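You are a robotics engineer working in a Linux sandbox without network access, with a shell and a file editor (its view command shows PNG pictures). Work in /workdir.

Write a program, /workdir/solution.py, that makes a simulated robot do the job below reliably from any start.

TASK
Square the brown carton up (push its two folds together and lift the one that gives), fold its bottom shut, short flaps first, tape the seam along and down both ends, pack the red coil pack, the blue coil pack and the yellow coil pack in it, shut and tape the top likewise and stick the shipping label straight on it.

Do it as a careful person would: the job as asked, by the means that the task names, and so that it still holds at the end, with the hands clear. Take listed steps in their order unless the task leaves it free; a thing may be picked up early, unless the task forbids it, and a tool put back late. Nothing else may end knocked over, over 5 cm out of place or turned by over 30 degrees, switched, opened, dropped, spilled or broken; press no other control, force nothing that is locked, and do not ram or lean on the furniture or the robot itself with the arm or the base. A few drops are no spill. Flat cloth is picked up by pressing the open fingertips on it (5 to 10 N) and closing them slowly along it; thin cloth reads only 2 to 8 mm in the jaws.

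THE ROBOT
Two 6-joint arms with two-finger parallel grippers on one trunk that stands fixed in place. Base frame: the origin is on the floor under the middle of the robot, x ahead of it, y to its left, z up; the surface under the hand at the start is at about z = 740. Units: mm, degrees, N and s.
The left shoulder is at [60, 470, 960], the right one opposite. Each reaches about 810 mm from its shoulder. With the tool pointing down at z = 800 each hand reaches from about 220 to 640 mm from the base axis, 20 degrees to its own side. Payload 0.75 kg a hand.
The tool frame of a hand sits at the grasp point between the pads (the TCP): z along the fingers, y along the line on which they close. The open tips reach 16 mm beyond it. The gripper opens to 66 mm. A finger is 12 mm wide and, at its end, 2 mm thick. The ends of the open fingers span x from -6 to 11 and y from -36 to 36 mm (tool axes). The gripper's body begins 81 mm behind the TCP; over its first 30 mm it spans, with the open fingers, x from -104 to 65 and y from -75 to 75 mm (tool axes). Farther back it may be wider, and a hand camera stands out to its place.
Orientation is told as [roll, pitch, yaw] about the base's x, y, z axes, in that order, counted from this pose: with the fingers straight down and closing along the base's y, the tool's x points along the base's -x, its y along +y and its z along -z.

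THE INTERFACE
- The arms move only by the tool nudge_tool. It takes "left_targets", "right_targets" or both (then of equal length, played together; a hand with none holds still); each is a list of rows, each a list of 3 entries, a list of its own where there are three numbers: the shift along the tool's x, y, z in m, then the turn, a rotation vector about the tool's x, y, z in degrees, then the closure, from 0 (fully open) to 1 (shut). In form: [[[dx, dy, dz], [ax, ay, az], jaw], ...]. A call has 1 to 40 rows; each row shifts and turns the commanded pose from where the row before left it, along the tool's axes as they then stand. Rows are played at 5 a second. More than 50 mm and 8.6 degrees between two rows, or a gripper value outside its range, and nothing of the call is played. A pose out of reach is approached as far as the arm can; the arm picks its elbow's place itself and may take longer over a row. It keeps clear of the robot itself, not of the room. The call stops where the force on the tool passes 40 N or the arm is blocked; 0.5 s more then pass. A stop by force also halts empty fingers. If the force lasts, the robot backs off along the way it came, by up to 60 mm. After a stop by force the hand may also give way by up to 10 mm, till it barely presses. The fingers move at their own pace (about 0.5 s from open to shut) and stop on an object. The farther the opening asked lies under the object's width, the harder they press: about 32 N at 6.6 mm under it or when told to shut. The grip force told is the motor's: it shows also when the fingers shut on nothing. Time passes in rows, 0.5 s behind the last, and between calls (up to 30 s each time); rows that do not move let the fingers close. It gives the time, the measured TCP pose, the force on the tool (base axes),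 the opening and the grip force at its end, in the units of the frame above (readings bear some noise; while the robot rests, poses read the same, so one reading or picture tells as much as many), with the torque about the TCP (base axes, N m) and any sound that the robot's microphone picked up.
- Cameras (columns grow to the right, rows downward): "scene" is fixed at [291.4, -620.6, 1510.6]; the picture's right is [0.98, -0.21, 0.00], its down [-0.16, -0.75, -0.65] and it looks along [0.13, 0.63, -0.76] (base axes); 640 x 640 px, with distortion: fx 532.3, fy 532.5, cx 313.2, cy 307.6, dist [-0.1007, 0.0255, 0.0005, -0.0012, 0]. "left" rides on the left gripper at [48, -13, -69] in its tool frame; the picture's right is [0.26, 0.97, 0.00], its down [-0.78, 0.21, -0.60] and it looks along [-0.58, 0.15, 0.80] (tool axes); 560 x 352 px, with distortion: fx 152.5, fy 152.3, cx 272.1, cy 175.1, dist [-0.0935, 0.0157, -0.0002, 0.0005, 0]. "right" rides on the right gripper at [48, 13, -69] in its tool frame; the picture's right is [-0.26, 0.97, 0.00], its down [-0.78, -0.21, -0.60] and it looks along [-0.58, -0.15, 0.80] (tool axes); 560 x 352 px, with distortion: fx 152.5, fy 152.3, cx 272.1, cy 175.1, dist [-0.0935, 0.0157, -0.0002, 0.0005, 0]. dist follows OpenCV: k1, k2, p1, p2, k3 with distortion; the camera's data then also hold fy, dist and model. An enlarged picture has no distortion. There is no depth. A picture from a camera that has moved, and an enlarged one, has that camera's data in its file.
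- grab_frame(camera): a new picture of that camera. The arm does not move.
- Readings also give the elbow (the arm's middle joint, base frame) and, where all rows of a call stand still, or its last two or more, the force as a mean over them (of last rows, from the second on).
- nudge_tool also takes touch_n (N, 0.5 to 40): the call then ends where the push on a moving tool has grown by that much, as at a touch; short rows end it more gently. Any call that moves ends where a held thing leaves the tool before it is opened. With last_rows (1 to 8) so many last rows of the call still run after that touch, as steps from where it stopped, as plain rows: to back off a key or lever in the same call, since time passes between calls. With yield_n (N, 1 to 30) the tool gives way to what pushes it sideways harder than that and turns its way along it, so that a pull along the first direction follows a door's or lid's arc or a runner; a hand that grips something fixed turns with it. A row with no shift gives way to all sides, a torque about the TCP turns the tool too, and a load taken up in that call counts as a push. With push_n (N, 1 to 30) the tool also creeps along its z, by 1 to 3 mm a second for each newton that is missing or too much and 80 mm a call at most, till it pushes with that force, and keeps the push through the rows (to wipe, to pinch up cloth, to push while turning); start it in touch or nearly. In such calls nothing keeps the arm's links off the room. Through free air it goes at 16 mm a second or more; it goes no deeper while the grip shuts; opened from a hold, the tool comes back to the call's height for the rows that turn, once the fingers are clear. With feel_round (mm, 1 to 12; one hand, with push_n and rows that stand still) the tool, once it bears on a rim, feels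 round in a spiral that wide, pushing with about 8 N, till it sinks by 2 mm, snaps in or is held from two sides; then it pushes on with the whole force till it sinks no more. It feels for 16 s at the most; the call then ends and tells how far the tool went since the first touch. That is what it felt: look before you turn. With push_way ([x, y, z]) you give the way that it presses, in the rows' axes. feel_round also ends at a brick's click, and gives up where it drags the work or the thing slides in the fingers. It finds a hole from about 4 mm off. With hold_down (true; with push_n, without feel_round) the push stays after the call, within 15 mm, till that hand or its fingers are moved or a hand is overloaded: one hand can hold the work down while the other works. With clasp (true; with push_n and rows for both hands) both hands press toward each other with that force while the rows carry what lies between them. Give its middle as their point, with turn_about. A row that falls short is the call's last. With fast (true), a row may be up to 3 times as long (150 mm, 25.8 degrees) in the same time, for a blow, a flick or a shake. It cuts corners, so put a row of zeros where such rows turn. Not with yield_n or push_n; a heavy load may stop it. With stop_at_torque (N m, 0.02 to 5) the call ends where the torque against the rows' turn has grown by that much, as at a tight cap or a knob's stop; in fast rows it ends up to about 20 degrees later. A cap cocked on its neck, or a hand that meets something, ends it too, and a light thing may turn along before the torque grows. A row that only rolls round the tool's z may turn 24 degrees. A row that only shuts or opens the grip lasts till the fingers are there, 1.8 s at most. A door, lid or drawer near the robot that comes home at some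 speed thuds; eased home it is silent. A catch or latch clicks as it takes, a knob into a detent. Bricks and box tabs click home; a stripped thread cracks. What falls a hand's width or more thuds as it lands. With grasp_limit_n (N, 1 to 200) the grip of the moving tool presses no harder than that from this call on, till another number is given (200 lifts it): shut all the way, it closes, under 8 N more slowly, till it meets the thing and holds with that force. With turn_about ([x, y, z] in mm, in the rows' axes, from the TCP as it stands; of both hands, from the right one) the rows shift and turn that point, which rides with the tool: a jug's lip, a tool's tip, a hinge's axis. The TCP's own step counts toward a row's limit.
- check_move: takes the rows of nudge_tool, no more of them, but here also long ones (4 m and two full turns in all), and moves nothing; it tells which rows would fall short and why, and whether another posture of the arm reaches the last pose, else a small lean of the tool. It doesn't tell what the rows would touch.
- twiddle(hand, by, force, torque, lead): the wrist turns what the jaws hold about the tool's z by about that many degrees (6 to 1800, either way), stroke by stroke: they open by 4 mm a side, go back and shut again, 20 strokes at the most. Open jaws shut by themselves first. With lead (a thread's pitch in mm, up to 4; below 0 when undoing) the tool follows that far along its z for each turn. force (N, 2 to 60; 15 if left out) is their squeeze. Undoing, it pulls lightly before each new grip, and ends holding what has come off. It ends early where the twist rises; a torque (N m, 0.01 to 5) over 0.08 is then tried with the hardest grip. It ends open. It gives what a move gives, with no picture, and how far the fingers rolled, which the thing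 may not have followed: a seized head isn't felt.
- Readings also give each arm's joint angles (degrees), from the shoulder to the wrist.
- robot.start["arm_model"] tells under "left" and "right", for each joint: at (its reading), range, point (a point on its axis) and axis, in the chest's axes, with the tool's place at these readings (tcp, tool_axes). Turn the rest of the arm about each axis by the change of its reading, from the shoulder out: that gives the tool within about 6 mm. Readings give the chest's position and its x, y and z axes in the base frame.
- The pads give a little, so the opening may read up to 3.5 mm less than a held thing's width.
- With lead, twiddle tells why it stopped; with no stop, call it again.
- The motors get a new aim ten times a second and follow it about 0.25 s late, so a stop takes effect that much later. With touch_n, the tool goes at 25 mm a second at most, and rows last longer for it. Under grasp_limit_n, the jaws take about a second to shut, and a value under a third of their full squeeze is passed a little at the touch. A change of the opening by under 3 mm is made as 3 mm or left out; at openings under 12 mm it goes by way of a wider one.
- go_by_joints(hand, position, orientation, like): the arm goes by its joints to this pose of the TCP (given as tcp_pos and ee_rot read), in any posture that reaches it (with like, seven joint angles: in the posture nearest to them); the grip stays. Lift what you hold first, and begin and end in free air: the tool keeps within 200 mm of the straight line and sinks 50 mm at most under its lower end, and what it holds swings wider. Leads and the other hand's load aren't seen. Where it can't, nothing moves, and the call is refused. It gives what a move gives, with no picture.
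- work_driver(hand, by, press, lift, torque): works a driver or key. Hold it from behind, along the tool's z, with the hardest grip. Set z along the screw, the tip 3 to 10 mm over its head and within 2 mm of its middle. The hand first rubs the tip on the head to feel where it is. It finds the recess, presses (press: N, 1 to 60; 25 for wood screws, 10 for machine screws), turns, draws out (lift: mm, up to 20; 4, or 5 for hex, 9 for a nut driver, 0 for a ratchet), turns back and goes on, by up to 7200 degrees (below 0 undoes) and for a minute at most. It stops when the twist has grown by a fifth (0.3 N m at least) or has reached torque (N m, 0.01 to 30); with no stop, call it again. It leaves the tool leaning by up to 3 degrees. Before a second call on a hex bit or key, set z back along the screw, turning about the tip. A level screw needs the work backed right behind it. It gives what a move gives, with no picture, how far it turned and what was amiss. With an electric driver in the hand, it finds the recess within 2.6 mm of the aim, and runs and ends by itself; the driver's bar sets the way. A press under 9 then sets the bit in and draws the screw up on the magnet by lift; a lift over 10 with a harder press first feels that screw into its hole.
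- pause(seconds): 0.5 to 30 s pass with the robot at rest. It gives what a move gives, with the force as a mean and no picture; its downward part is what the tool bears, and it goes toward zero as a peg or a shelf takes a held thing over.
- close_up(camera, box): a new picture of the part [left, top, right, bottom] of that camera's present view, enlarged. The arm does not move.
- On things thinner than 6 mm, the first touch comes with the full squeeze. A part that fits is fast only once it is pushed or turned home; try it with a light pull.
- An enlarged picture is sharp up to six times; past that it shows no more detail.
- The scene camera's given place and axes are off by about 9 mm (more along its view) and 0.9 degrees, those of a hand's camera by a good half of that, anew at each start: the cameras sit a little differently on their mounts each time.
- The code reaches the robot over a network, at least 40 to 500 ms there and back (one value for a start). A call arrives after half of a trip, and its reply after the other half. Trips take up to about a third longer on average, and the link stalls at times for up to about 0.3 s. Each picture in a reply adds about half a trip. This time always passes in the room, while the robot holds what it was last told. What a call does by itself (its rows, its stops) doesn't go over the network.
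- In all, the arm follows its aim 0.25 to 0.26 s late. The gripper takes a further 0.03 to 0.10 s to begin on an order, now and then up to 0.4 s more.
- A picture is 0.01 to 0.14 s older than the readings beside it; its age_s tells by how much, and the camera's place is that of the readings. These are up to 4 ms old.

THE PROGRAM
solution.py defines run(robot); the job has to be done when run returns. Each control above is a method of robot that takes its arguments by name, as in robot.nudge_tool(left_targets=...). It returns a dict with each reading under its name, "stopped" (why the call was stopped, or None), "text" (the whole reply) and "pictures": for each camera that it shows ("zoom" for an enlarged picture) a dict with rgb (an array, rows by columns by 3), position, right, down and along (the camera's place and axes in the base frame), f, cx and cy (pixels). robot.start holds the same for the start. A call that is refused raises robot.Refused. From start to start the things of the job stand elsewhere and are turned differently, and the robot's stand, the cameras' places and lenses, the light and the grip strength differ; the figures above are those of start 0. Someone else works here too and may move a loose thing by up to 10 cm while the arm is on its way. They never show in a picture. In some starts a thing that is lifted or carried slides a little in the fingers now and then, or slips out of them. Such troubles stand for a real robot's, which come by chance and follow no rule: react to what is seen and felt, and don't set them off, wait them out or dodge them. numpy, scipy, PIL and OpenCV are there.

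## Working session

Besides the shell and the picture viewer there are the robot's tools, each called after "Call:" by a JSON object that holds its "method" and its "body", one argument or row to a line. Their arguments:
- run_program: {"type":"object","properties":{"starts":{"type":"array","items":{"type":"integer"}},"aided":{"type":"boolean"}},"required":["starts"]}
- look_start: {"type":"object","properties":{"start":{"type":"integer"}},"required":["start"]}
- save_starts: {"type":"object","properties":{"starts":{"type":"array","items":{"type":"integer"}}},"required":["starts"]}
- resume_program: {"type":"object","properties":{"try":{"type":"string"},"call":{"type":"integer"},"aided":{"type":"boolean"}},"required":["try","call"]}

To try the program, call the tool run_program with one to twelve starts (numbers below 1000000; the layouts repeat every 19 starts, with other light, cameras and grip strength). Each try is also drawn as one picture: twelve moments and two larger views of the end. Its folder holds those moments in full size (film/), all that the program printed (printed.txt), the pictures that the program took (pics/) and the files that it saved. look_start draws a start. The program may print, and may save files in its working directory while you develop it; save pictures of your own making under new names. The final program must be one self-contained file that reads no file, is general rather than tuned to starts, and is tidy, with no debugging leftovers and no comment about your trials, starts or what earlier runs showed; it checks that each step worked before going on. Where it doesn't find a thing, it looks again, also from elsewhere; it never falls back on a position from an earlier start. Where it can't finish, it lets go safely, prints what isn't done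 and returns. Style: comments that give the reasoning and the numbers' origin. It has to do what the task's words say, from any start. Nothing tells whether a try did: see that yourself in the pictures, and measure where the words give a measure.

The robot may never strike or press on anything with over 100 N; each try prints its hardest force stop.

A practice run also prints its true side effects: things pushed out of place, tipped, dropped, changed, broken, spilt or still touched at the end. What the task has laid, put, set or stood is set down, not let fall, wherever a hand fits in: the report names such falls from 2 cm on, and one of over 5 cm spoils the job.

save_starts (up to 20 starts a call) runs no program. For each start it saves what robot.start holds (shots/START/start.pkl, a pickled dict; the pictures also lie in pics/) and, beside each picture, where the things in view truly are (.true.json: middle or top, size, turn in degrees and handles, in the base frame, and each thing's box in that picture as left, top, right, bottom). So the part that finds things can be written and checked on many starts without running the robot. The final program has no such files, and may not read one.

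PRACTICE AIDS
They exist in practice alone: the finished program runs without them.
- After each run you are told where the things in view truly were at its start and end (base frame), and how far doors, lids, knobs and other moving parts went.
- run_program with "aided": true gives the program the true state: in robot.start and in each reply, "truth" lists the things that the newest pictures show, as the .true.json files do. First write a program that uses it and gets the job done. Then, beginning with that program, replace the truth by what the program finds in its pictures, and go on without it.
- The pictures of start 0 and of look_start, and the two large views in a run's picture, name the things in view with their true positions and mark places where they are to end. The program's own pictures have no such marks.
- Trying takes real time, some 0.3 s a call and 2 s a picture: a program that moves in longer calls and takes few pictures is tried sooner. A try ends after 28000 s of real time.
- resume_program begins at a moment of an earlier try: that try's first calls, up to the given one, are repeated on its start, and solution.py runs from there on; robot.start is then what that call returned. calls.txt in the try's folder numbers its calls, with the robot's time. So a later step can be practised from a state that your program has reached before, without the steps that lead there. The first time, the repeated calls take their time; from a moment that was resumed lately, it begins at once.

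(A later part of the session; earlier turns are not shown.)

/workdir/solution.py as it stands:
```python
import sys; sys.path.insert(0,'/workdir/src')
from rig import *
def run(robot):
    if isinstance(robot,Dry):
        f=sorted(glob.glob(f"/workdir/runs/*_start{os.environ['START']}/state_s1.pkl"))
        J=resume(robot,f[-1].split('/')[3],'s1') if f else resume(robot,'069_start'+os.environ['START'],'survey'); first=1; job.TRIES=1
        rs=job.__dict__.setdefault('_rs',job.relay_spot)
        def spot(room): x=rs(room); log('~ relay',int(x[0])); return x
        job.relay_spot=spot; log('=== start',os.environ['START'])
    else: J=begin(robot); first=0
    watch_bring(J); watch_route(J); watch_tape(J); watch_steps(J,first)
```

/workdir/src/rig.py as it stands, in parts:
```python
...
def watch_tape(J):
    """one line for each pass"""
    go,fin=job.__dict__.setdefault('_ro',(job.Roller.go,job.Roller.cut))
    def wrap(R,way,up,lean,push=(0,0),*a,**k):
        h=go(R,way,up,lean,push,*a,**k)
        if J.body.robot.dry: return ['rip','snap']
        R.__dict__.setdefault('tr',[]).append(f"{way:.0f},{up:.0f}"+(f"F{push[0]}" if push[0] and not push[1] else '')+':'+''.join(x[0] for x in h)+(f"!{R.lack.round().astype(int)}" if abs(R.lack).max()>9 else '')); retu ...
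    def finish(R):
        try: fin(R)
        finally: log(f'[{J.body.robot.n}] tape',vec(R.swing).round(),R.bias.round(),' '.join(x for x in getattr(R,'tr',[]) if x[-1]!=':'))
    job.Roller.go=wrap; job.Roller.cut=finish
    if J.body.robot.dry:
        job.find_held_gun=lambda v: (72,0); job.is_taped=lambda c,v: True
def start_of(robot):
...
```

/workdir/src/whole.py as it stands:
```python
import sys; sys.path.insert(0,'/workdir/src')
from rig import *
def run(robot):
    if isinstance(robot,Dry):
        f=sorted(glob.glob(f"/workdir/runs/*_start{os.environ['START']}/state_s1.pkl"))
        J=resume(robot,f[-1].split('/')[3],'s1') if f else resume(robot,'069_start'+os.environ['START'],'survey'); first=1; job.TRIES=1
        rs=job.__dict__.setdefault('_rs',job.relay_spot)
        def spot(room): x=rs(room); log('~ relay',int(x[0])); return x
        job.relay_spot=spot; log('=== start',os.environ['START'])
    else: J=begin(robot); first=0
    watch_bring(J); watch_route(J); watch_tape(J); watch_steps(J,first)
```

```bash
cd /workdir && sed -i 's/lambda v: (72,0)/lambda v: 72/' src/rig.py && cat dryall.sh && cat tmp/starts
timeout 400 ./dryall.sh 3 2>&1 | tail -22 | cut -c1-160; cmp solution.py src/whole.py
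```

```text
#!/bin/bash
# dryall.sh STARTS : dry runs of the whole job, two at a time
cd /workdir; ./build.sh
printf "%s\n" "$@" | timeout 3000 xargs -P2 -I{} sh -c 'mkdir -p tmp/dry{}; DRYDIR=tmp/dry{} OMP_NUM_THREADS=1 OPENBLAS_NUM_THREADS=1 python3 dry.py {} | cut -c1-300 > tmp/dry{}/out.txt'
for s in "$@"; do echo "$((s%19)) $(cat tmp/dry$s/out.txt | sed 's/dry ok, //' | tr '\n' ' ') $(grep -v "^## check\|tape \[\|recover\|GAVE\|===" tmp/dry$s/log.txt | sed 's/^~ //;s/  / /' | uniq | cut -c1-200 | paste -sd'|' | cut -c1-420)"; done
3002 2015 2016 3005 3006 3007 3008 2021 1015 3011 3012 1018 3014 3015 2028 2029 3018 3019 30203 3 rows 4995 cpu 78.9  tapi 390,-210,-40 12|<lam 360,-180,-80 20|relay 17|relay 22|relay 17|pack 12|relay 17|pack 12|relay 17|pack 12|relay 17|tapi 410,-160,-3
```

Call:
{"method": "run_program", "body": {
  "starts": [7011,7014,7016,7021,7024,7025,7027,7015,7022,7028,7018,7020]
}}

```text
start 7011: the program ran to its end; ended at 1620 s after 781 calls; force stops 0; side effects: yellow coil pack was let fall 2 cm into its place; picture: runs/124_start7011/film.png
truly, at the start (base frame, mm): brown carton middle [365.0, -100.0, 742.0], turned -88.0 degrees; red coil pack middle [360.0, 329.0, 766.0], turned -102.0 degrees; brown carton inside top [320.0, -102.0, 819.0], turned -88.0 degrees; blue coil pack middle [339.0, 244.0, 766.0], turned -105.0 degrees; yellow coil pack middle [318.0, 158.0, 766.0], turned -102.0 degrees; shipping label middle [567.0, -227.0, 815.0], turned -78.0 degrees; brown carton left wall middle [363.0, -65.0, 749.0], turned to 2.0 degrees (shut 90.0, open 0.0); brown carton left top flap middle [448.0, -61.0, 749.0], turned to 0.0 degrees (shut 90.0, open 0.0); brown carton front top flap middle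 [454.0, -96.0, 742.0], turned to 0.0 degrees (shut 90.0, open 0.0); brown carton back wall middle [370.0, -249.0, 751.0], turned to 178.0 degrees (shut 90.0, open 0.0); brown carton back top flap middle [459.0, -246.0, 751.0], turned to 0.0 degrees (shut 90.0, open 0.0); brown carton left bottom flap middle [279.0, -68.0, 749.0], turned to 0.0 degrees (shut 90.0, open 0.0); brown carton front bottom flap middle [276.0, -103.0, 742.0], turned to 0.0 degrees (shut 90.0, open 0.0); brown carton back bottom flap middle [282.0, -253.0, 751.0], turned to 0.0 degrees (shut 90.0, open 0.0); label feeder middle [592.0, -222.0, 777.0], turned -78.0 degrees; grey pack tray middle [339.0, 244.0, 747.0], turned -104.0 degrees
truly, at the end (base frame, mm): brown carton middle [424.0, -62.0, 792.0], turned -79.0 degrees; shipping label middle [311.0, -84.0, 845.0], turned 11.0 degrees; brown carton right top flap middle [363.0, -149.0, 839.0], turned to 89.8 degrees (shut 90.0, open 0.0); brown carton right wall middle [370.0, -186.0, 792.0], turned to 89.7 degrees (shut 90.0, open 0.0); blue work shirt middle [576.0, 338.0, 784.0], its own corners (two of the hem, then the upper outer ends) [[483.0, 330.0, 743.0], [586.0, 355.0, 742.0], [495.0, 214.0, 752.0], [508.0, 397.0, 741.0]], the middle of its top edge [684.0, 306.0, 745.0], 12% lying open; grey pack tray middle [339.0, 244.0, 747.0], turned -104.0 degrees; brown carton back top flap middle [311.0, -84.0, 843.0], turned to 90.1 degrees (shut 90.0, open 0.0); brown carton front top flap middle [387.0, -69.0, 843.0], turned to 90.1 degrees (shut 90.0, open 0.0); red tape gun middle [367.0, -514.0, 769.0], turned -103.0 degrees; label feeder middle [592.0, -222.0, 777.0], turned -78.0 degrees; brown carton back wall middle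 [273.0, -91.0, 792.0], turned to 90.3 degrees (shut 90.0, open 0.0); brown carton left top flap middle [335.0, -4.0, 839.0], turned to 89.8 degrees (shut 90.0, open 0.0); brown carton left wall middle [328.0, 33.0, 792.0], turned to 89.7 degrees (shut 90.0, open 0.0); grey work shirt middle [588.0, -571.0, 786.0], its own corners (two of the hem, then the upper outer ends) [[683.0, -613.0, 742.0], [654.0, -595.0, 741.0], [685.0, -532.0, 770.0], [683.0, -544.0, 744.0]], the middle of its top edge [530.0, -549.0, 820.0], 12% lying open
truly, parts that move: brown carton left wall turns from 90 (shut) to 0 (open) degrees: 2 at the start, 2 to 135 on the way, 89.7 at the end; brown carton left top flap turns from 90 (shut) to 0 (open) degrees: 0 at the start, 0 to 126.7 on the way, 89.8 at the end; brown carton front top flap turns from 90 (shut) to 0 (open) degrees: 0 at the start, -1.4 to 90.3 on the way, 90.1 at the end; brown carton back wall turns from 90 (shut) to 0 (open) degrees: 178 at the start, 45 to 178 on the way, 90.3 at the end; brown carton back top flap turns from 90 (shut) to 0 (open) degrees: 0 at the start, -0.6 to 90.4 on the way, 90.1 at the end; brown carton left bottom flap turns from 90 (shut) to 0 (open) degrees: 0 at the start, 0 to 127 on the way, 89.7 at the end; brown carton front bottom flap turns from 90 (shut) to 0 (open) degrees: 0 at the start, -1.3 to 90.3 on the way, 90 at the end; brown carton back bottom flap turns from 90 (shut) to 0 (open) degrees: 0 at the start, 0 to 90.3 on the way, 90 at the end

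start 7014: the program ran to its end; ended at 1788 s after 875 calls; force stops 0; side effects: none; picture: runs/124_start7014/film.png
truly, at the start (base frame, mm): red coil pack middle [395.0, 283.0, 766.0], turned -102.0 degrees; brown carton inside top [404.0, -73.0, 818.0], turned -113.0 degrees; blue coil pack middle [375.0, 197.0, 766.0], turned -104.0 degrees; yellow coil pack middle [354.0, 112.0, 766.0], turned -101.0 degrees; shipping label middle [590.0, -368.0, 815.0], turned -100.0 degrees; brown carton back bottom flap middle [305.0, -194.0, 751.0], turned to 0.0 degrees (shut 90.0, open 0.0); brown carton front bottom flap middle [363.0, -56.0, 742.0], turned to 0.0 degrees (shut 90.0, open 0.0); brown carton back wall middle [387.0, -229.0, 751.0], turned to 178.0 degrees (shut 90.0, open 0.0); brown carton left bottom flap middle [381.0, -25.0, 748.0], turned to 0.0 degrees (shut 90.0, open 0.0); brown carton right bottom flap middle [295.0, -228.0, 744.0], turned to -0.0 degrees (shut 90.0, open 0.0); grey pack tray middle [375.0, 197.0, 747.0], turned -103.0 degrees; brown carton left wall middle [459.0, -58.0, 748.0], turned to 2.0 degrees (shut 90.0, open 0.0); brown carton right wall middle [374.0, -261.0, 744.0], turned to 2.0 degrees (shut 90.0, open 0.0); brown carton back top flap middle [469.0, -263.0, 751.0], turned to 0.0 degrees (shut 90.0, open 0.0); brown carton front top flap middle [527.0, -125.0, 742.0], turned to 0.0 degrees (shut 90.0, open 0.0); brown carton left top flap middle [537.0, -91.0, 748.0], turned to 0.0 degrees (shut 90.0, open 0.0)
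truly, at the end (base frame, mm): shipping label middle [369.0, -161.0, 845.0], turned 12.0 degrees; brown carton right top flap middle [419.0, -224.0, 839.0], turned to 89.9 degrees (shut 90.0, open 0.0); brown carton right wall middle [427.0, -262.0, 792.0], turned to 89.8 degrees (shut 90.0, open 0.0); brown carton back top flap middle [365.0, -161.0, 843.0], turned to 90.1 degrees (shut 90.0, open 0.0); brown carton front top flap middle [440.0, -144.0, 843.0], turned to 90.2 degrees (shut 90.0, open 0.0); brown carton back wall middle [327.0, -170.0, 792.0], turned to 90.2 degrees (shut 90.0, open 0.0); brown carton left top flap middle [386.0, -81.0, 839.0], turned to 89.9 degrees (shut 90.0, open 0.0); grey pack tray middle [376.0, 205.0, 747.0], turned -103.0 degrees; label feeder middle [616.0, -372.0, 777.0], turned -100.0 degrees; blue work shirt middle [626.0, 288.0, 784.0], its own corners (two of the hem, then the upper outer ends) [[533.0, 280.0, 743.0], [636.0, 305.0, 742.0], [545.0, 164.0, 752.0], [558.0, 347.0, 741.0]], the middle of its top edge [734.0, 256.0, 745.0], 12% lying open; red tape gun middle [385.0, -530.0, 769.0], turned -102.0 degrees; brown carton left wall middle [378.0, -43.0, 792.0], turned to 89.8 degrees (shut 90.0, open 0.0)
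truly, parts that move: brown carton back bottom flap turns from 90 (shut) to 0 (open) degrees: 0 at the start, 0 to 90.3 on the way, 90 at the end; brown carton front bottom flap turns from 90 (shut) to 0 (open) degrees: 0 at the start, -1.2 to 90.3 on the way, 90 at the end; brown carton back wall turns from 90 (shut) to 0 (open) degrees: 178 at the start, 45 to 178 on the way, 90.2 at the end; brown carton left bottom flap turns from 90 (shut) to 0 (open) degrees: 0 at the start, 0 to 126 on the way, 89.7 at the end; brown carton right bottom flap turns from 90 (shut) to 0 (open) degrees: -0 at the start, -0 to 126.2 on the way, 89.7 at the end; brown carton left wall turns from 90 (shut) to 0 (open) degrees: 2 at the start, 2 to 135 on the way, 89.8 at the end; brown carton right wall turns from 90 (shut) to 0 (open) degrees: 2 at the start, 2 to 135 on the way, 89.8 at the end; brown carton back top flap turns from 90 (shut) to 0 (open) degrees: 0 at the start, -1.3 to 90.3 on the way, 90.1 at the end
pack the yellow pack: the fingers missed the yellow pack
pack the yellow pack: the fingers missed the yellow pack

start 7016: the program ran to its end; ended at 1721 s after 815 calls; force stops 0; side effects: yellow coil pack was let fall 2 cm into its place; picture: runs/124_start7016/film.png
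truly, at the start (base frame, mm): brown carton middle [412.0, -145.0, 742.0], turned -83.0 degrees; red coil pack middle [423.0, 302.0, 766.0], turned -88.0 degrees; brown carton inside top [368.0, -151.0, 819.0], turned -83.0 degrees; blue coil pack middle [425.0, 214.0, 766.0], turned -90.0 degrees; yellow coil pack middle [426.0, 126.0, 766.0], turned -87.0 degrees; shipping label middle [618.0, -308.0, 815.0], turned -84.0 degrees; grey pack tray middle [425.0, 214.0, 747.0], turned -89.0 degrees; brown carton left bottom flap middle [324.0, -121.0, 749.0], turned to 0.0 degrees (shut 90.0, open 0.0); brown carton front bottom flap middle [324.0, -156.0, 742.0], turned to 0.0 degrees (shut 90.0, open 0.0); brown carton left wall middle [408.0, -110.0, 749.0], turned to 2.0 degrees (shut 90.0, open 0.0); brown carton back bottom flap middle [344.0, -305.0, 751.0], turned to 0.2 degrees (shut 90.0, open 0.0); brown carton back wall middle [432.0, -293.0, 751.0], turned to 178.0 degrees (shut 90.0, open 0.0); blue work shirt middle [626.0, 288.0, 784.0], its own corners (two of the hem, then the upper outer ends) [[533.0, 280.0, 743.0], [636.0, 305.0, 742.0], [545.0, 164.0, 752.0], [558.0, 347.0, 741.0]], the middle of its top edge [734.0, 256.0, 745.0], 12% lying open; brown carton left top flap middle [492.0, -99.0, 749.0], turned to 0.0 degrees (shut 90.0, open 0.0); brown carton right bottom flap middle [352.0, -339.0, 744.0], turned to -0.0 degrees (shut 90.0, open 0.0); brown carton front top flap middle [501.0, -133.0, 742.0], turned to 0.0 degrees (shut 90.0, open 0.0)
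truly, at the end (base frame, mm): brown carton middle [440.0, -123.0, 792.0], turned -79.0 degrees; shipping label middle [326.0, -146.0, 845.0], turned 11.0 degrees; brown carton right top flap middle [379.0, -210.0, 839.0], turned to 89.8 degrees (shut 90.0, open 0.0); brown carton right wall middle [387.0, -248.0, 792.0], turned to 89.6 degrees (shut 90.0, open 0.0); brown carton back top flap middle [327.0, -146.0, 843.0], turned to 90.0 degrees (shut 90.0, open 0.0); brown carton front top flap middle [403.0, -130.0, 843.0], turned to 90.1 degrees (shut 90.0, open 0.0); brown carton back wall middle [290.0, -153.0, 792.0], turned to 90.4 degrees (shut 90.0, open 0.0); grey pack tray middle [425.0, 214.0, 747.0], turned -89.0 degrees; brown carton left top flap middle [351.0, -66.0, 839.0], turned to 89.8 degrees (shut 90.0, open 0.0); blue work shirt middle [626.0, 288.0, 784.0], its own corners (two of the hem, then the upper outer ends) [[533.0, 280.0, 743.0], [636.0, 305.0, 742.0], [545.0, 164.0, 752.0], [558.0, 347.0, 741.0]], the middle of its top edge [734.0, 256.0, 745.0], 12% lying open; label feeder middle [644.0, -305.0, 777.0], turned -84.0 degrees; red tape gun middle [353.0, -567.0, 769.0], turned -88.0 degrees; brown carton left wall middle [343.0, -28.0, 792.0], turned to 89.6 degrees (shut 90.0, open 0.0)
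truly, parts that move: brown carton left bottom flap turns from 90 (shut) to 0 (open) degrees: 0 at the start, 0 to 126.7 on the way, 89.7 at the end; brown carton front bottom flap turns from 90 (shut) to 0 (open) degrees: 0 at the start, -1.3 to 90.3 on the way, 90 at the end; brown carton left wall turns from 90 (shut) to 0 (open) degrees: 2 at the start, 2 to 135 on the way, 89.6 at the end; brown carton back bottom flap turns from 90 (shut) to 0 (open) degrees: 0.2 at the start, 0 to 90.3 on the way, 90 at the end; brown carton back wall turns from 90 (shut) to 0 (open) degrees: 178 at the start, 45 to 178 on the way, 90.4 at the end; brown carton left top flap turns from 90 (shut) to 0 (open) degrees: 0 at the start, 0 to 126.4 on the way, 89.8 at the end; brown carton right bottom flap turns from 90 (shut) to 0 (open) degrees: -0 at the start, -0 to 125.9 on the way, 89.7 at the end; brown carton front top flap turns from 90 (shut) to 0 (open) degrees: 0 at the start, -0.8 to 90.3 on the way, 90.1 at the end
square the carton up: the fingers slipped off the fold

start 7021: the program ran to its end; ended at 1733 s after 801 calls; force stops 0; side effects: none; picture: runs/124_start7021/film.png
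truly, at the start (base frame, mm): brown carton middle [345.0, -81.0, 742.0], turned -100.0 degrees; red coil pack middle [384.0, 187.0, 766.0], turned 95.0 degrees; brown carton inside top [301.0, -74.0, 818.0], turned -100.0 degrees; blue coil pack middle [378.0, 275.0, 766.0], turned 93.0 degrees; yellow coil pack middle [372.0, 362.0, 766.0], turned 96.0 degrees; shipping label middle [551.0, -265.0, 815.0], turned -111.0 degrees; brown carton left bottom flap middle [267.0, -32.0, 748.0], turned to 0.0 degrees (shut 90.0, open 0.0); brown carton front bottom flap middle [258.0, -66.0, 742.0], turned to 0.0 degrees (shut 90.0, open 0.0); brown carton left wall middle [351.0, -46.0, 748.0], turned to 2.0 degrees (shut 90.0, open 0.0); brown carton back bottom flap middle [232.0, -214.0, 751.0], turned to 0.0 degrees (shut 90.0, open 0.0); brown carton left top flap middle [435.0, -61.0, 748.0], turned to 0.0 degrees (shut 90.0, open 0.0); brown carton back wall middle [320.0, -229.0, 751.0], turned to 178.0 degrees (shut 90.0, open 0.0); brown carton front top flap middle [433.0, -96.0, 742.0], turned to 0.0 degrees (shut 90.0, open 0.0); grey pack tray middle [378.0, 275.0, 747.0], turned 94.0 degrees; brown carton back top flap middle [408.0, -244.0, 751.0], turned to 0.0 degrees (shut 90.0, open 0.0); blue work shirt middle [576.0, 338.0, 784.0], its own corners (two of the hem, then the upper outer ends) [[483.0, 330.0, 743.0], [586.0, 355.0, 742.0], [495.0, 214.0, 752.0], [508.0, 397.0, 741.0]], the middle of its top edge [684.0, 306.0, 745.0], 12% lying open
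truly, at the end (base frame, mm): brown carton middle [399.0, -36.0, 792.0], turned -87.0 degrees; yellow coil pack middle [289.0, 125.0, 762.0], turned 89.0 degrees; shipping label middle [285.0, -42.0, 845.0], turned 3.0 degrees; brown carton right top flap middle [326.0, -114.0, 839.0], turned to 89.8 degrees (shut 90.0, open 0.0); grey pack tray middle [380.0, 289.0, 747.0], turned 92.0 degrees; blue work shirt middle [576.0, 338.0, 784.0], its own corners (two of the hem, then the upper outer ends) [[483.0, 330.0, 743.0], [586.0, 355.0, 742.0], [495.0, 214.0, 752.0], [508.0, 397.0, 741.0]], the middle of its top edge [684.0, 306.0, 745.0], 12% lying open; brown carton right wall middle [329.0, -152.0, 792.0], turned to 89.7 degrees (shut 90.0, open 0.0); label feeder middle [575.0, -274.0, 777.0], turned -111.0 degrees; brown carton front top flap middle [361.0, -38.0, 843.0], turned to 90.1 degrees (shut 90.0, open 0.0); brown carton left top flap middle [318.0, 33.0, 839.0], turned to 89.8 degrees (shut 90.0, open 0.0); red tape gun middle [332.0, -543.0, 769.0], turned -80.0 degrees; brown carton left wall middle [316.0, 71.0, 792.0], turned to 89.7 degrees (shut 90.0, open 0.0); brown carton back top flap middle [284.0, -43.0, 843.0], turned to 90.1 degrees (shut 90.0, open 0.0); grey work shirt middle [588.0, -571.0, 786.0], its own corners (two of the hem, then the upper outer ends) [[683.0, -613.0, 742.0], [654.0, -595.0, 741.0], [685.0, -532.0, 770.0], [683.0, -544.0, 744.0]], the middle of its top edge [530.0, -549.0, 820.0], 12% lying open; brown carton back wall middle [245.0, -45.0, 792.0], turned to 90.3 degrees (shut 90.0, open 0.0)
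truly, parts that move: brown carton left bottom flap turns from 90 (shut) to 0 (open) degrees: 0 at the start, 0 to 126.7 on the way, 89.7 at the end; brown carton front bottom flap turns from 90 (shut) to 0 (open) degrees: 0 at the start, -1.2 to 90.3 on the way, 90 at the end; brown carton left wall turns from 90 (shut) to 0 (open) degrees: 2 at the start, 2 to 135 on the way, 89.7 at the end; brown carton back bottom flap turns from 90 (shut) to 0 (open) degrees: 0 at the start, 0 to 90.3 on the way, 89.9 at the end; brown carton left top flap turns from 90 (shut) to 0 (open) degrees: 0 at the start, 0 to 126.6 on the way, 89.8 at the end; brown carton back wall turns from 90 (shut) to 0 (open) degrees: 178 at the start, 45 to 178 on the way, 90.3 at the end; brown carton front top flap turns from 90 (shut) to 0 (open) degrees: 0 at the start, -0.6 to 90.3 on the way, 90.1 at the end; brown carton back top flap turns from 90 (shut) to 0 (open) degrees: 0 at the start, -1.3 to 90.3 on the way, 90.1 at the end
pack the yellow pack: the yellow pack is not in the fingers as it should be
pack the yellow pack: a pose was out of reach

start 7024: the program ran to its end; ended at 1860 s after 833 calls; force stops 0; side effects: yellow coil pack was let fall 2 cm into its place; picture: runs/124_start7024/film.png
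truly, at the start (base frame, mm): brown carton middle [407.0, -40.0, 742.0], turned -97.0 degrees; red coil pack middle [354.0, 327.0, 766.0], turned -93.0 degrees; brown carton inside top [362.0, -34.0, 818.0], turned -97.0 degrees; blue coil pack middle [347.0, 239.0, 766.0], turned -95.0 degrees; yellow coil pack middle [340.0, 152.0, 766.0], turned -92.0 degrees; shipping label middle [568.0, -320.0, 815.0], turned -94.0 degrees; grey pack tray middle [347.0, 239.0, 747.0], turned -94.0 degrees; brown carton back bottom flap middle [300.0, -177.0, 751.0], turned to 0.0 degrees (shut 90.0, open 0.0); brown carton back wall middle [388.0, -188.0, 751.0], turned to 178.0 degrees (shut 90.0, open 0.0); brown carton front bottom flap middle [319.0, -29.0, 742.0], turned to 0.0 degrees (shut 90.0, open 0.0); brown carton left bottom flap middle [327.0, 6.0, 748.0], turned to 0.0 degrees (shut 90.0, open 0.0); brown carton left wall middle [411.0, -5.0, 748.0], turned to 2.0 degrees (shut 90.0, open 0.0); brown carton back top flap middle [476.0, -200.0, 751.0], turned to 0.0 degrees (shut 90.0, open 0.0); blue work shirt middle [575.0, 338.0, 784.0], its own corners (two of the hem, then the upper outer ends) [[483.0, 330.0, 743.0], [586.0, 356.0, 742.0], [495.0, 214.0, 752.0], [508.0, 397.0, 741.0]], the middle of its top edge [684.0, 307.0, 745.0], 12% lying open; brown carton front top flap middle [495.0, -51.0, 742.0], turned to 0.0 degrees (shut 90.0, open 0.0); brown carton left top flap middle [495.0, -16.0, 748.0], turned to 0.0 degrees (shut 90.0, open 0.0)
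truly, at the end (base frame, mm): brown carton middle [441.0, -106.0, 792.0], turned -80.0 degrees; shipping label middle [328.0, -124.0, 845.0], turned 10.0 degrees; brown carton right top flap middle [378.0, -192.0, 839.0], turned to 89.9 degrees (shut 90.0, open 0.0); brown carton right wall middle [385.0, -230.0, 792.0], turned to 89.7 degrees (shut 90.0, open 0.0); brown carton back top flap middle [328.0, -127.0, 843.0], turned to 90.2 degrees (shut 90.0, open 0.0); brown carton front top flap middle [404.0, -113.0, 843.0], turned to 90.2 degrees (shut 90.0, open 0.0); blue work shirt middle [575.0, 338.0, 784.0], its own corners (two of the hem, then the upper outer ends) [[483.0, 330.0, 743.0], [586.0, 356.0, 742.0], [495.0, 214.0, 752.0], [508.0, 397.0, 741.0]], the middle of its top edge [684.0, 307.0, 745.0], 12% lying open; grey pack tray middle [347.0, 239.0, 747.0], turned -94.0 degrees; brown carton back wall middle [290.0, -134.0, 792.0], turned to 90.3 degrees (shut 90.0, open 0.0); label feeder middle [594.0, -322.0, 777.0], turned -94.0 degrees; brown carton left top flap middle [353.0, -47.0, 839.0], turned to 89.9 degrees (shut 90.0, open 0.0); red tape gun middle [321.0, -513.0, 769.0], turned -94.0 degrees; grey work shirt middle [588.0, -571.0, 786.0], its own corners (two of the hem, then the upper outer ends) [[683.0, -612.0, 742.0], [654.0, -595.0, 741.0], [685.0, -531.0, 770.0], [683.0, -544.0, 744.0]], the middle of its top edge [530.0, -549.0, 820.0], 12% lying open; brown carton left wall middle [346.0, -10.0, 792.0], turned to 89.7 degrees (shut 90.0, open 0.0)
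truly, parts that move: brown carton back bottom flap turns from 90 (shut) to 0 (open) degrees: 0 at the start, 0 to 90.3 on the way, 90 at the end; brown carton back wall turns from 90 (shut) to 0 (open) degrees: 178 at the start, 45 to 178 on the way, 90.3 at the end; brown carton front bottom flap turns from 90 (shut) to 0 (open) degrees: 0 at the start, -1.4 to 90.4 on the way, 90 at the end; brown carton left bottom flap turns from 90 (shut) to 0 (open) degrees: 0 at the start, 0 to 127.2 on the way, 89.7 at the end; brown carton left wall turns from 90 (shut) to 0 (open) degrees: 2 at the start, 2 to 135 on the way, 89.7 at the end; brown carton back top flap turns from 90 (shut) to 0 (open) degrees: 0 at the start, -1.3 to 90.4 on the way, 90.2 at the end; brown carton front top flap turns from 90 (shut) to 0 (open) degrees: 0 at the start, -1.8 to 90.3 on the way, 90.2 at the end; brown carton left top flap turns from 90 (shut) to 0 (open) degrees: 0 at the start, 0 to 126.4 on the way, 89.9 at the end

start 7025: the program ran to its end; ended at 1942 s after 885 calls; force stops 0; side effects: none; picture: runs/124_start7025/film.png
truly, at the start (base frame, mm): brown carton middle [472.0, -173.0, 742.0], turned -104.0 degrees; red coil pack middle [475.0, 210.0, 766.0], turned -95.0 degrees; brown carton inside top [429.0, -163.0, 818.0], turned -104.0 degrees; blue coil pack middle [465.0, 123.0, 766.0], turned -97.0 degrees; yellow coil pack middle [455.0, 35.0, 766.0], turned -94.0 degrees; shipping label middle [683.0, -325.0, 815.0], turned -75.0 degrees; brown carton back bottom flap middle [351.0, -298.0, 751.0], turned to 0.0 degrees (shut 90.0, open 0.0); brown carton front bottom flap middle [386.0, -152.0, 742.0], turned to 0.0 degrees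 (shut 90.0, open 0.0); brown carton left bottom flap middle [398.0, -119.0, 748.0], turned to 0.0 degrees (shut 90.0, open 0.0); brown carton back wall middle [437.0, -319.0, 751.0], turned to 178.0 degrees (shut 90.0, open 0.0); brown carton left wall middle [481.0, -139.0, 748.0], turned to 2.0 degrees (shut 90.0, open 0.0); brown carton back top flap middle [523.0, -340.0, 751.0], turned to 0.0 degrees (shut 90.0, open 0.0); brown carton front top flap middle [559.0, -194.0, 742.0], turned to 0.0 degrees (shut 90.0, open 0.0); brown carton left top flap middle [563.0, -159.0, 748.0], turned to 0.0 degrees (shut 90.0, open 0.0); grey pack tray middle [465.0, 123.0, 747.0], turned -96.0 degrees; label feeder middle [708.0, -318.0, 777.0], turned -75.0 degrees
truly, at the end (base frame, mm): brown carton middle [501.0, -163.0, 792.0], turned -68.0 degrees; shipping label middle [397.0, -205.0, 845.0], turned 22.0 degrees; brown carton right top flap middle [458.0, -261.0, 839.0], turned to 89.9 degrees (shut 90.0, open 0.0); brown carton back top flap middle [394.0, -208.0, 843.0], turned to 90.1 degrees (shut 90.0, open 0.0); brown carton front top flap middle [465.0, -177.0, 843.0], turned to 90.2 degrees (shut 90.0, open 0.0); brown carton back wall middle [359.0, -222.0, 792.0], turned to 90.4 degrees (shut 90.0, open 0.0); brown carton left top flap middle [402.0, -124.0, 839.0], turned to 89.8 degrees (shut 90.0, open 0.0); brown carton left wall middle [387.0, -89.0, 792.0], turned to 89.6 degrees (shut 90.0, open 0.0); grey pack tray middle [465.0, 123.0, 747.0], turned -96.0 degrees; blue work shirt middle [675.0, 238.0, 784.0], its own corners (two of the hem, then the upper outer ends) [[583.0, 230.0, 743.0], [686.0, 256.0, 742.0], [595.0, 114.0, 752.0],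 [608.0, 297.0, 741.0]], the middle of its top edge [784.0, 207.0, 745.0], 12% lying open; label feeder middle [708.0, -318.0, 777.0], turned -75.0 degrees; red tape gun middle [481.0, -613.0, 769.0], turned -84.0 degrees
truly, parts that move: brown carton back bottom flap turns from 90 (shut) to 0 (open) degrees: 0 at the start, 0 to 90.3 on the way, 90 at the end; brown carton front bottom flap turns from 90 (shut) to 0 (open) degrees: 0 at the start, -1.3 to 90.3 on the way, 90 at the end; brown carton left bottom flap turns from 90 (shut) to 0 (open) degrees: 0 at the start, 0 to 126.5 on the way, 89.7 at the end; brown carton back wall turns from 90 (shut) to 0 (open) degrees: 178 at the start, 45 to 178 on the way, 90.4 at the end; brown carton left wall turns from 90 (shut) to 0 (open) degrees: 2 at the start, 2 to 135 on the way, 89.6 at the end; brown carton back top flap turns from 90 (shut) to 0 (open) degrees: 0 at the start, -1.8 to 90.4 on the way, 90.1 at the end; brown carton front top flap turns from 90 (shut) to 0 (open) degrees: 0 at the start, -0.9 to 90.3 on the way, 90.2 at the end; brown carton left top flap turns from 90 (shut) to 0 (open) degrees: 0 at the start, 0 to 126.2 on the way, 89.8 at the end
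square the carton up: the fingers are not on the folds
square the carton up: the fingers are not on the folds

start 7027: the program ran to its end; ended at 1679 s after 803 calls; force stops 0; side effects: none; picture: runs/124_start7027/film.png
truly, at the start (base frame, mm): brown carton middle [369.0, -25.0, 742.0], turned -90.0 degrees; red coil pack middle [349.0, 378.0, 766.0], turned -88.0 degrees; brown carton inside top [324.0, -25.0, 818.0], turned -90.0 degrees; blue coil pack middle [349.0, 290.0, 766.0], turned -91.0 degrees; yellow coil pack middle [349.0, 202.0, 766.0], turned -88.0 degrees; shipping label middle [583.0, -235.0, 815.0], turned -90.0 degrees; brown carton front bottom flap middle [280.0, -25.0, 742.0], turned to 0.0 degrees (shut 90.0, open 0.0); brown carton left bottom flap middle [284.0, 10.0, 748.0], turned to 0.0 degrees (shut 90.0, open 0.0); brown carton left wall middle [369.0, 10.0, 748.0], turned to 2.0 degrees (shut 90.0, open 0.0); brown carton back bottom flap middle [280.0, -175.0, 751.0], turned to 0.0 degrees (shut 90.0, open 0.0); brown carton back wall middle [369.0, -175.0, 751.0], turned to 178.0 degrees (shut 90.0, open 0.0); brown carton right bottom flap middle [284.0, -210.0, 744.0], turned to -0.0 degrees (shut 90.0, open 0.0); grey pack tray middle [349.0, 290.0, 747.0], turned -90.0 degrees; brown carton right wall middle [369.0, -210.0, 744.0], turned to 2.0 degrees (shut 90.0, open 0.0); brown carton left top flap middle [454.0, 10.0, 748.0], turned to 0.0 degrees (shut 90.0, open 0.0); brown carton front top flap middle [458.0, -25.0, 742.0], turned to 0.0 degrees (shut 90.0, open 0.0)
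truly, at the end (base frame, mm): brown carton middle [428.0, -35.0, 792.0], turned -78.0 degrees; shipping label middle [317.0, -57.0, 845.0], turned 12.0 degrees; brown carton right top flap middle [368.0, -123.0, 839.0], turned to 89.9 degrees (shut 90.0, open 0.0); brown carton right wall middle [376.0, -161.0, 792.0], turned to 89.7 degrees (shut 90.0, open 0.0); grey pack tray middle [349.0, 290.0, 747.0], turned -90.0 degrees; red tape gun middle [350.0, -452.0, 769.0], turned -89.0 degrees; blue work shirt middle [575.0, 388.0, 784.0], its own corners (two of the hem, then the upper outer ends) [[483.0, 380.0, 743.0], [586.0, 406.0, 742.0], [495.0, 264.0, 752.0], [508.0, 447.0, 741.0]], the middle of its top edge [684.0, 357.0, 745.0], 12% lying open; brown carton back top flap middle [315.0, -59.0, 843.0], turned to 90.1 degrees (shut 90.0, open 0.0); brown carton front top flap middle [390.0, -43.0, 843.0], turned to 90.2 degrees (shut 90.0, open 0.0); label feeder middle [609.0, -235.0, 777.0], turned -90.0 degrees; brown carton left top flap middle [338.0, 21.0, 839.0], turned to 89.8 degrees (shut 90.0, open 0.0); brown carton left wall middle [329.0, 58.0, 792.0], turned to 89.7 degrees (shut 90.0, open 0.0); grey work shirt middle [588.0, -521.0, 786.0], its own corners (two of the hem, then the upper outer ends) [[683.0, -562.0, 742.0], [654.0, -545.0, 741.0], [685.0, -481.0, 770.0], [683.0, -494.0, 744.0]], the middle of its top edge [530.0, -499.0, 819.0], 12% lying open; brown carton back wall middle [278.0, -67.0, 792.0], turned to 90.3 degrees (shut 90.0, open 0.0)
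truly, parts that move: brown carton front bottom flap turns from 90 (shut) to 0 (open) degrees: 0 at the start, -1.3 to 90.4 on the way, 90 at the end; brown carton left bottom flap turns from 90 (shut) to 0 (open) degrees: 0 at the start, 0 to 126.8 on the way, 89.7 at the end; brown carton left wall turns from 90 (shut) to 0 (open) degrees: 2 at the start, 2 to 135 on the way, 89.7 at the end; brown carton back bottom flap turns from 90 (shut) to 0 (open) degrees: 0 at the start, 0 to 90.3 on the way, 90 at the end; brown carton back wall turns from 90 (shut) to 0 (open) degrees: 178 at the start, 45 to 178 on the way, 90.3 at the end; brown carton right bottom flap turns from 90 (shut) to 0 (open) degrees: -0 at the start, -0 to 126.5 on the way, 89.7 at the end; brown carton right wall turns from 90 (shut) to 0 (open) degrees: 2 at the start, 2 to 135 on the way, 89.7 at the end; brown carton left top flap turns from 90 (shut) to 0 (open) degrees: 0 at the start, 0 to 126.5 on the way, 89.8 at the end

start 7015: the program ran to its end; ended at 1794 s after 838 calls; force stops 1, the hardest at 40 N; side effects: none; picture: runs/124_start7015/film.png
truly, at the start (base frame, mm): brown carton middle [319.0, -75.0, 742.0], turned -90.0 degrees; red coil pack middle [311.0, 320.0, 766.0], turned -86.0 degrees; brown carton inside top [274.0, -75.0, 818.0], turned -90.0 degrees; blue coil pack middle [314.0, 232.0, 766.0], turned -89.0 degrees; yellow coil pack middle [317.0, 144.0, 766.0], turned -86.0 degrees; shipping label middle [533.0, -285.0, 815.0], turned -90.0 degrees; brown carton left wall middle [319.0, -40.0, 748.0], turned to 2.0 degrees (shut 90.0, open 0.0); brown carton left top flap middle [404.0, -40.0, 748.0], turned to 0.0 degrees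 (shut 90.0, open 0.0); brown carton front top flap middle [408.0, -75.0, 742.0], turned to 0.0 degrees (shut 90.0, open 0.0); brown carton left bottom flap middle [234.0, -40.0, 748.0], turned to 0.0 degrees (shut 90.0, open 0.0); brown carton back wall middle [319.0, -225.0, 751.0], turned to 178.0 degrees (shut 90.0, open 0.0); brown carton front bottom flap middle [230.0, -75.0, 742.0], turned to 0.0 degrees (shut 90.0, open 0.0); brown carton back top flap middle [408.0, -225.0, 751.0], turned to 0.0 degrees (shut 90.0, open 0.0); grey pack tray middle [314.0, 232.0, 747.0], turned -88.0 degrees; brown carton back bottom flap middle [230.0, -225.0, 751.0], turned to 0.0 degrees (shut 90.0, open 0.0); brown carton right wall middle [319.0, -260.0, 744.0], turned to 2.0 degrees (shut 90.0, open 0.0)
truly, at the end (base frame, mm): brown carton middle [430.0, -87.0, 792.0], turned -88.0 degrees; shipping label middle [315.0, -90.0, 845.0], turned 2.0 degrees; brown carton right top flap middle [356.0, -165.0, 839.0], turned to 89.8 degrees (shut 90.0, open 0.0); brown carton right wall middle [358.0, -203.0, 792.0], turned to 89.6 degrees (shut 90.0, open 0.0); blue work shirt middle [526.0, 338.0, 784.0], its own corners (two of the hem, then the upper outer ends) [[433.0, 330.0, 743.0], [536.0, 355.0, 742.0], [445.0, 214.0, 752.0], [458.0, 397.0, 741.0]], the middle of its top edge [634.0, 306.0, 745.0], 12% lying open; brown carton front top flap middle [392.0, -89.0, 843.0], turned to 90.2 degrees (shut 90.0, open 0.0); label feeder middle [559.0, -285.0, 777.0], turned -90.0 degrees; brown carton back top flap middle [315.0, -93.0, 843.0], turned to 90.1 degrees (shut 90.0, open 0.0); grey pack tray middle [314.0, 232.0, 747.0], turned -88.0 degrees; red tape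 gun middle [298.0, -507.0, 769.0], turned -89.0 degrees; brown carton back wall middle [277.0, -95.0, 792.0], turned to 90.4 degrees (shut 90.0, open 0.0); brown carton left top flap middle [350.0, -17.0, 839.0], turned to 89.8 degrees (shut 90.0, open 0.0); grey work shirt middle [538.0, -571.0, 786.0], its own corners (two of the hem, then the upper outer ends) [[633.0, -613.0, 742.0], [604.0, -595.0, 741.0], [635.0, -532.0, 770.0], [633.0, -544.0, 744.0]], the middle of its top edge [480.0, -549.0, 820.0], 12% lying open; brown carton left wall middle [349.0, 21.0, 792.0], turned to 89.6 degrees (shut 90.0, open 0.0)
truly, parts that move: brown carton left wall turns from 90 (shut) to 0 (open) degrees: 2 at the start, 2 to 135 on the way, 89.6 at the end; brown carton left top flap turns from 90 (shut) to 0 (open) degrees: 0 at the start, 0 to 127 on the way, 89.8 at the end; brown carton front top flap turns from 90 (shut) to 0 (open) degrees: 0 at the start, 0 to 90.3 on the way, 90.2 at the end; brown carton left bottom flap turns from 90 (shut) to 0 (open) degrees: 0 at the start, 0 to 126.9 on the way, 89.7 at the end; brown carton back wall turns from 90 (shut) to 0 (open) degrees: 178 at the start, 45 to 178 on the way, 90.4 at the end; brown carton front bottom flap turns from 90 (shut) to 0 (open) degrees: 0 at the start, -1.5 to 90.4 on the way, 90 at the end; brown carton back top flap turns from 90 (shut) to 0 (open) degrees: 0 at the start, -1.5 to 90.3 on the way, 90.1 at the end; brown carton back bottom flap turns from 90 (shut) to 0 (open) degrees: 0 at the start, -0.2 to 90.3 on the way, 90 at the end
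pack the yellow pack: stopped in row 1 (right hand): the force on the tool passed its limit at 40 N (the readings are from after the stop); the commanded pose is now the measured one

start 7022: the program ran to its end; ended at 1722 s after 752 calls; force stops 0; side effects: none; picture: runs/124_start7022/film.png
truly, at the start (base frame, mm): brown carton middle [376.0, -105.0, 742.0], turned -84.0 degrees; red coil pack middle [312.0, 331.0, 766.0], turned -74.0 degrees; brown carton inside top [331.0, -110.0, 818.0], turned -84.0 degrees; blue coil pack middle [334.0, 246.0, 766.0], turned -76.0 degrees; yellow coil pack middle [356.0, 161.0, 766.0], turned -73.0 degrees; shipping label middle [560.0, -290.0, 815.0], turned -83.0 degrees; grey pack tray middle [334.0, 246.0, 747.0], turned -75.0 degrees; brown carton left bottom flap middle [287.0, -79.0, 748.0], turned to 0.0 degrees (shut 90.0, open 0.0); brown carton left wall middle [372.0, -70.0, 748.0], turned to 2.0 degrees (shut 90.0, open 0.0); brown carton front bottom flap middle [287.0, -115.0, 742.0], turned to 0.0 degrees (shut 90.0, open 0.0); brown carton left top flap middle [456.0, -60.0, 748.0], turned to 0.0 degrees (shut 90.0, open 0.0); brown carton back bottom flap middle [304.0, -264.0, 751.0], turned to 0.0 degrees (shut 90.0, open 0.0); brown carton front top flap middle [464.0, -95.0, 742.0], turned to 0.0 degrees (shut 90.0, open 0.0); brown carton back wall middle [393.0, -254.0, 751.0], turned to 178.0 degrees (shut 90.0, open 0.0); blue work shirt middle [576.0, 338.0, 784.0], its own corners (two of the hem, then the upper outer ends) [[483.0, 330.0, 743.0], [586.0, 355.0, 742.0], [495.0, 214.0, 752.0], [508.0, 397.0, 741.0]], the middle of its top edge [684.0, 306.0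, 745.0], 12% lying open; brown carton back top flap middle [481.0, -244.0, 751.0], turned to 0.0 degrees (shut 90.0, open 0.0)
truly, at the end (base frame, mm): brown carton middle [480.0, -94.0, 792.0], turned -78.0 degrees; shipping label middle [370.0, -118.0, 845.0], turned 12.0 degrees; brown carton right top flap middle [420.0, -182.0, 839.0], turned to 89.8 degrees (shut 90.0, open 0.0); brown carton right wall middle [428.0, -220.0, 792.0], turned to 89.7 degrees (shut 90.0, open 0.0); brown carton back top flap middle [367.0, -119.0, 843.0], turned to 90.0 degrees (shut 90.0, open 0.0); brown carton front top flap middle [442.0, -102.0, 843.0], turned to 90.2 degrees (shut 90.0, open 0.0); blue work shirt middle [576.0, 338.0, 784.0], its own corners (two of the hem, then the upper outer ends) [[483.0, 330.0, 743.0], [586.0, 355.0, 742.0], [495.0, 214.0, 752.0], [508.0, 397.0, 741.0]], the middle of its top edge [684.0, 306.0, 745.0], 12% lying open; grey pack tray middle [334.0, 246.0, 747.0], turned -75.0 degrees; brown carton back wall middle [330.0, -126.0, 792.0], turned to 90.3 degrees (shut 90.0, open 0.0); label feeder middle [586.0, -287.0, 777.0], turned -83.0 degrees; brown carton left top flap middle [390.0, -38.0, 839.0], turned to 89.8 degrees (shut 90.0, open 0.0); red tape gun middle [394.0, -529.0, 769.0], turned -89.0 degrees; grey work shirt middle [588.0, -571.0, 786.0], its own corners (two of the hem, then the upper outer ends) [[683.0, -613.0, 742.0], [654.0, -595.0, 741.0], [685.0, -532.0, 770.0], [683.0, -544.0, 744.0]], the middle of its top edge [530.0, -549.0, 820.0], 12% lying open; brown carton left wall middle [381.0, -1.0, 792.0], turned to 89.7 degrees (shut 90.0, open 0.0)
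truly, parts that move: brown carton left bottom flap turns from 90 (shut) to 0 (open) degrees: 0 at the start, 0 to 126.4 on the way, 89.7 at the end; brown carton left wall turns from 90 (shut) to 0 (open) degrees: 2 at the start, 2 to 135 on the way, 89.7 at the end; brown carton front bottom flap turns from 90 (shut) to 0 (open) degrees: 0 at the start, -1.5 to 90.3 on the way, 90 at the end; brown carton left top flap turns from 90 (shut) to 0 (open) degrees: 0 at the start, 0 to 126.7 on the way, 89.8 at the end; brown carton back bottom flap turns from 90 (shut) to 0 (open) degrees: 0 at the start, -0.4 to 90.3 on the way, 89.9 at the end; brown carton front top flap turns from 90 (shut) to 0 (open) degrees: 0 at the start, -0.9 to 90.3 on the way, 90.2 at the end; brown carton back wall turns from 90 (shut) to 0 (open) degrees: 178 at the start, 45 to 178 on the way, 90.3 at the end; brown carton back top flap turns from 90 (shut) to 0 (open) degrees: 0 at the start, -0.8 to 90.3 on the way, 90 at the end

start 7028: the program ran to its end; ended at 1678 s after 814 calls; force stops 0; side effects: none; picture: runs/124_start7028/film.png
truly, at the start (base frame, mm): red coil pack middle [349.0, 328.0, 766.0], turned -89.0 degrees; brown carton inside top [324.0, -75.0, 818.0], turned -90.0 degrees; blue coil pack middle [349.0, 240.0, 766.0], turned -91.0 degrees; yellow coil pack middle [349.0, 152.0, 766.0], turned -88.0 degrees; shipping label middle [583.0, -285.0, 815.0], turned -90.0 degrees; brown carton left wall middle [369.0, -40.0, 748.0], turned to 2.0 degrees (shut 90.0, open 0.0); brown carton left bottom flap middle [284.0, -40.0, 748.0], turned to 0.0 degrees (shut 90.0, open 0.0); brown carton front bottom flap middle [280.0,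 -75.0, 742.0], turned to 0.0 degrees (shut 90.0, open 0.0); grey pack tray middle [349.0, 240.0, 747.0], turned -90.0 degrees; brown carton left top flap middle [454.0, -40.0, 748.0], turned to 0.0 degrees (shut 90.0, open 0.0); brown carton front top flap middle [458.0, -75.0, 742.0], turned to 0.0 degrees (shut 90.0, open 0.0); brown carton back wall middle [369.0, -225.0, 751.0], turned to 178.0 degrees (shut 90.0, open 0.0); brown carton back bottom flap middle [280.0, -225.0, 751.0], turned to 0.0 degrees (shut 90.0, open 0.0); brown carton back top flap middle [458.0, -225.0, 751.0], turned to 0.0 degrees (shut 90.0, open 0.0); blue work shirt middle [576.0, 338.0, 784.0], its own corners (two of the hem, then the upper outer ends) [[483.0, 330.0, 743.0], [586.0, 355.0, 742.0], [495.0, 214.0, 752.0], [508.0, 397.0, 741.0]], the middle of its top edge [684.0, 306.0, 745.0], 12% lying open; label feeder middle [609.0, -285.0, 777.0], turned -90.0 degrees
truly, at the end (base frame, mm): brown carton middle [433.0, -87.0, 792.0], turned -79.0 degrees; shipping label middle [321.0, -108.0, 845.0], turned 12.0 degrees; brown carton right top flap middle [372.0, -175.0, 839.0], turned to 89.8 degrees (shut 90.0, open 0.0); brown carton right wall middle [380.0, -212.0, 792.0], turned to 89.7 degrees (shut 90.0, open 0.0); brown carton back top flap middle [320.0, -110.0, 843.0], turned to 90.2 degrees (shut 90.0, open 0.0); brown carton front top flap middle [395.0, -95.0, 843.0], turned to 90.2 degrees (shut 90.0, open 0.0); blue work shirt middle [576.0, 338.0, 784.0], its own corners (two of the hem, then the upper outer ends) [[483.0, 330.0, 743.0], [586.0, 355.0, 742.0], [495.0, 214.0, 752.0], [508.0, 397.0, 741.0]], the middle of its top edge [684.0, 306.0, 745.0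], 12% lying open; grey pack tray middle [349.0, 240.0, 747.0], turned -90.0 degrees; label feeder middle [609.0, -285.0, 777.0], turned -90.0 degrees; brown carton back wall middle [282.0, -118.0, 792.0], turned to 90.3 degrees (shut 90.0, open 0.0); red tape gun middle [351.0, -505.0, 769.0], turned -89.0 degrees; brown carton left top flap middle [343.0, -30.0, 839.0], turned to 89.8 degrees (shut 90.0, open 0.0); grey work shirt middle [588.0, -571.0, 786.0], its own corners (two of the hem, then the upper outer ends) [[683.0, -613.0, 742.0], [654.0, -595.0, 741.0], [685.0, -532.0, 770.0], [683.0, -544.0, 744.0]], the middle of its top edge [530.0, -549.0, 820.0], 12% lying open; brown carton left wall middle [335.0, 7.0, 792.0], turned to 89.7 degrees (shut 90.0, open 0.0)
truly, parts that move: brown carton left wall turns from 90 (shut) to 0 (open) degrees: 2 at the start, 2 to 135 on the way, 89.7 at the end; brown carton left bottom flap turns from 90 (shut) to 0 (open) degrees: 0 at the start, 0 to 126.6 on the way, 89.7 at the end; brown carton front bottom flap turns from 90 (shut) to 0 (open) degrees: 0 at the start, -1.2 to 90.4 on the way, 90 at the end; brown carton left top flap turns from 90 (shut) to 0 (open) degrees: 0 at the start, 0 to 126.6 on the way, 89.8 at the end; brown carton front top flap turns from 90 (shut) to 0 (open) degrees: 0 at the start, -0.9 to 90.3 on the way, 90.2 at the end; brown carton back wall turns from 90 (shut) to 0 (open) degrees: 178 at the start, 45 to 178 on the way, 90.3 at the end; brown carton back bottom flap turns from 90 (shut) to 0 (open) degrees: 0 at the start, 0 to 90.3 on the way, 90 at the end; brown carton back top flap turns from 90 (shut) to 0 (open) degrees: 0 at the start, -0.9 to 90.4 on the way, 90.2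 at the end
pack the blue pack: stopped in row 6 (right hand): the held thing left the tool; the commanded pose is now the measured one

start 7018: the program ran to its end; ended at 1705 s after 809 calls; force stops 0; side effects: none; picture: runs/124_start7018/film.png
truly, at the start (base frame, mm): red coil pack middle [399.0, 278.0, 766.0], turned -88.0 degrees; brown carton inside top [374.0, -125.0, 818.0], turned -90.0 degrees; blue coil pack middle [399.0, 190.0, 766.0], turned -91.0 degrees; yellow coil pack middle [399.0, 102.0, 766.0], turned -88.0 degrees; shipping label middle [633.0, -335.0, 815.0], turned -90.0 degrees; grey pack tray middle [399.0, 190.0, 747.0], turned -90.0 degrees; brown carton left bottom flap middle [334.0, -90.0, 748.0], turned to 0.0 degrees (shut 90.0, open 0.0); brown carton front bottom flap middle [330.0, -125.0, 742.0], turned to 0.0 degrees (shut 90.0, open 0.0); brown carton left wall middle [419.0, -90.0, 748.0], turned to 2.0 degrees (shut 90.0, open 0.0); brown carton back bottom flap middle [330.0, -275.0, 751.0], turned to 0.0 degrees (shut 90.0, open 0.0); brown carton back wall middle [419.0, -275.0, 751.0], turned to 178.0 degrees (shut 90.0, open 0.0); brown carton right bottom flap middle [334.0, -310.0, 744.0], turned to -0.0 degrees (shut 90.0, open 0.0); brown carton left top flap middle [504.0, -90.0, 748.0], turned to 0.0 degrees (shut 90.0, open 0.0); brown carton front top flap middle [508.0, -125.0, 742.0], turned to 0.0 degrees (shut 90.0, open 0.0); brown carton right wall middle [419.0, -310.0, 744.0], turned to 2.0 degrees (shut 90.0, open 0.0); brown carton back top flap middle [508.0, -275.0, 751.0], turned to 0.0 degrees (shut 90.0, open 0.0)
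truly, at the end (base frame, mm): shipping label middle [368.0, -155.0, 845.0], turned 9.0 degrees; brown carton right top flap middle [414.0, -222.0, 839.0], turned to 89.9 degrees (shut 90.0, open 0.0); brown carton right wall middle [421.0, -259.0, 792.0], turned to 89.6 degrees (shut 90.0, open 0.0); brown carton back top flap middle [364.0, -156.0, 843.0], turned to 90.1 degrees (shut 90.0, open 0.0); brown carton front top flap middle [440.0, -142.0, 843.0], turned to 90.2 degrees (shut 90.0, open 0.0); brown carton back wall middle [326.0, -162.0, 792.0], turned to 90.4 degrees (shut 90.0, open 0.0); brown carton left top flap middle [390.0, -76.0, 839.0], turned to 89.9 degrees (shut 90.0, open 0.0); grey pack tray middle [399.0, 190.0, 747.0], turned -90.0 degrees; blue work shirt middle [625.0, 288.0, 784.0], its own corners (two of the hem, then the upper outer ends) [[533.0, 280.0, 743.0], [636.0, 306.0, 742.0], [545.0, 164.0, 752.0], [558.0, 347.0, 741.0]], the middle of its top edge [734.0, 257.0, 745.0], 12% lying open; red tape gun middle [397.0, -554.0, 769.0], turned -91.0 degrees; label feeder middle [659.0, -335.0, 777.0], turned -90.0 degrees; brown carton left wall middle [383.0, -39.0, 792.0], turned to 89.6 degrees (shut 90.0, open 0.0)
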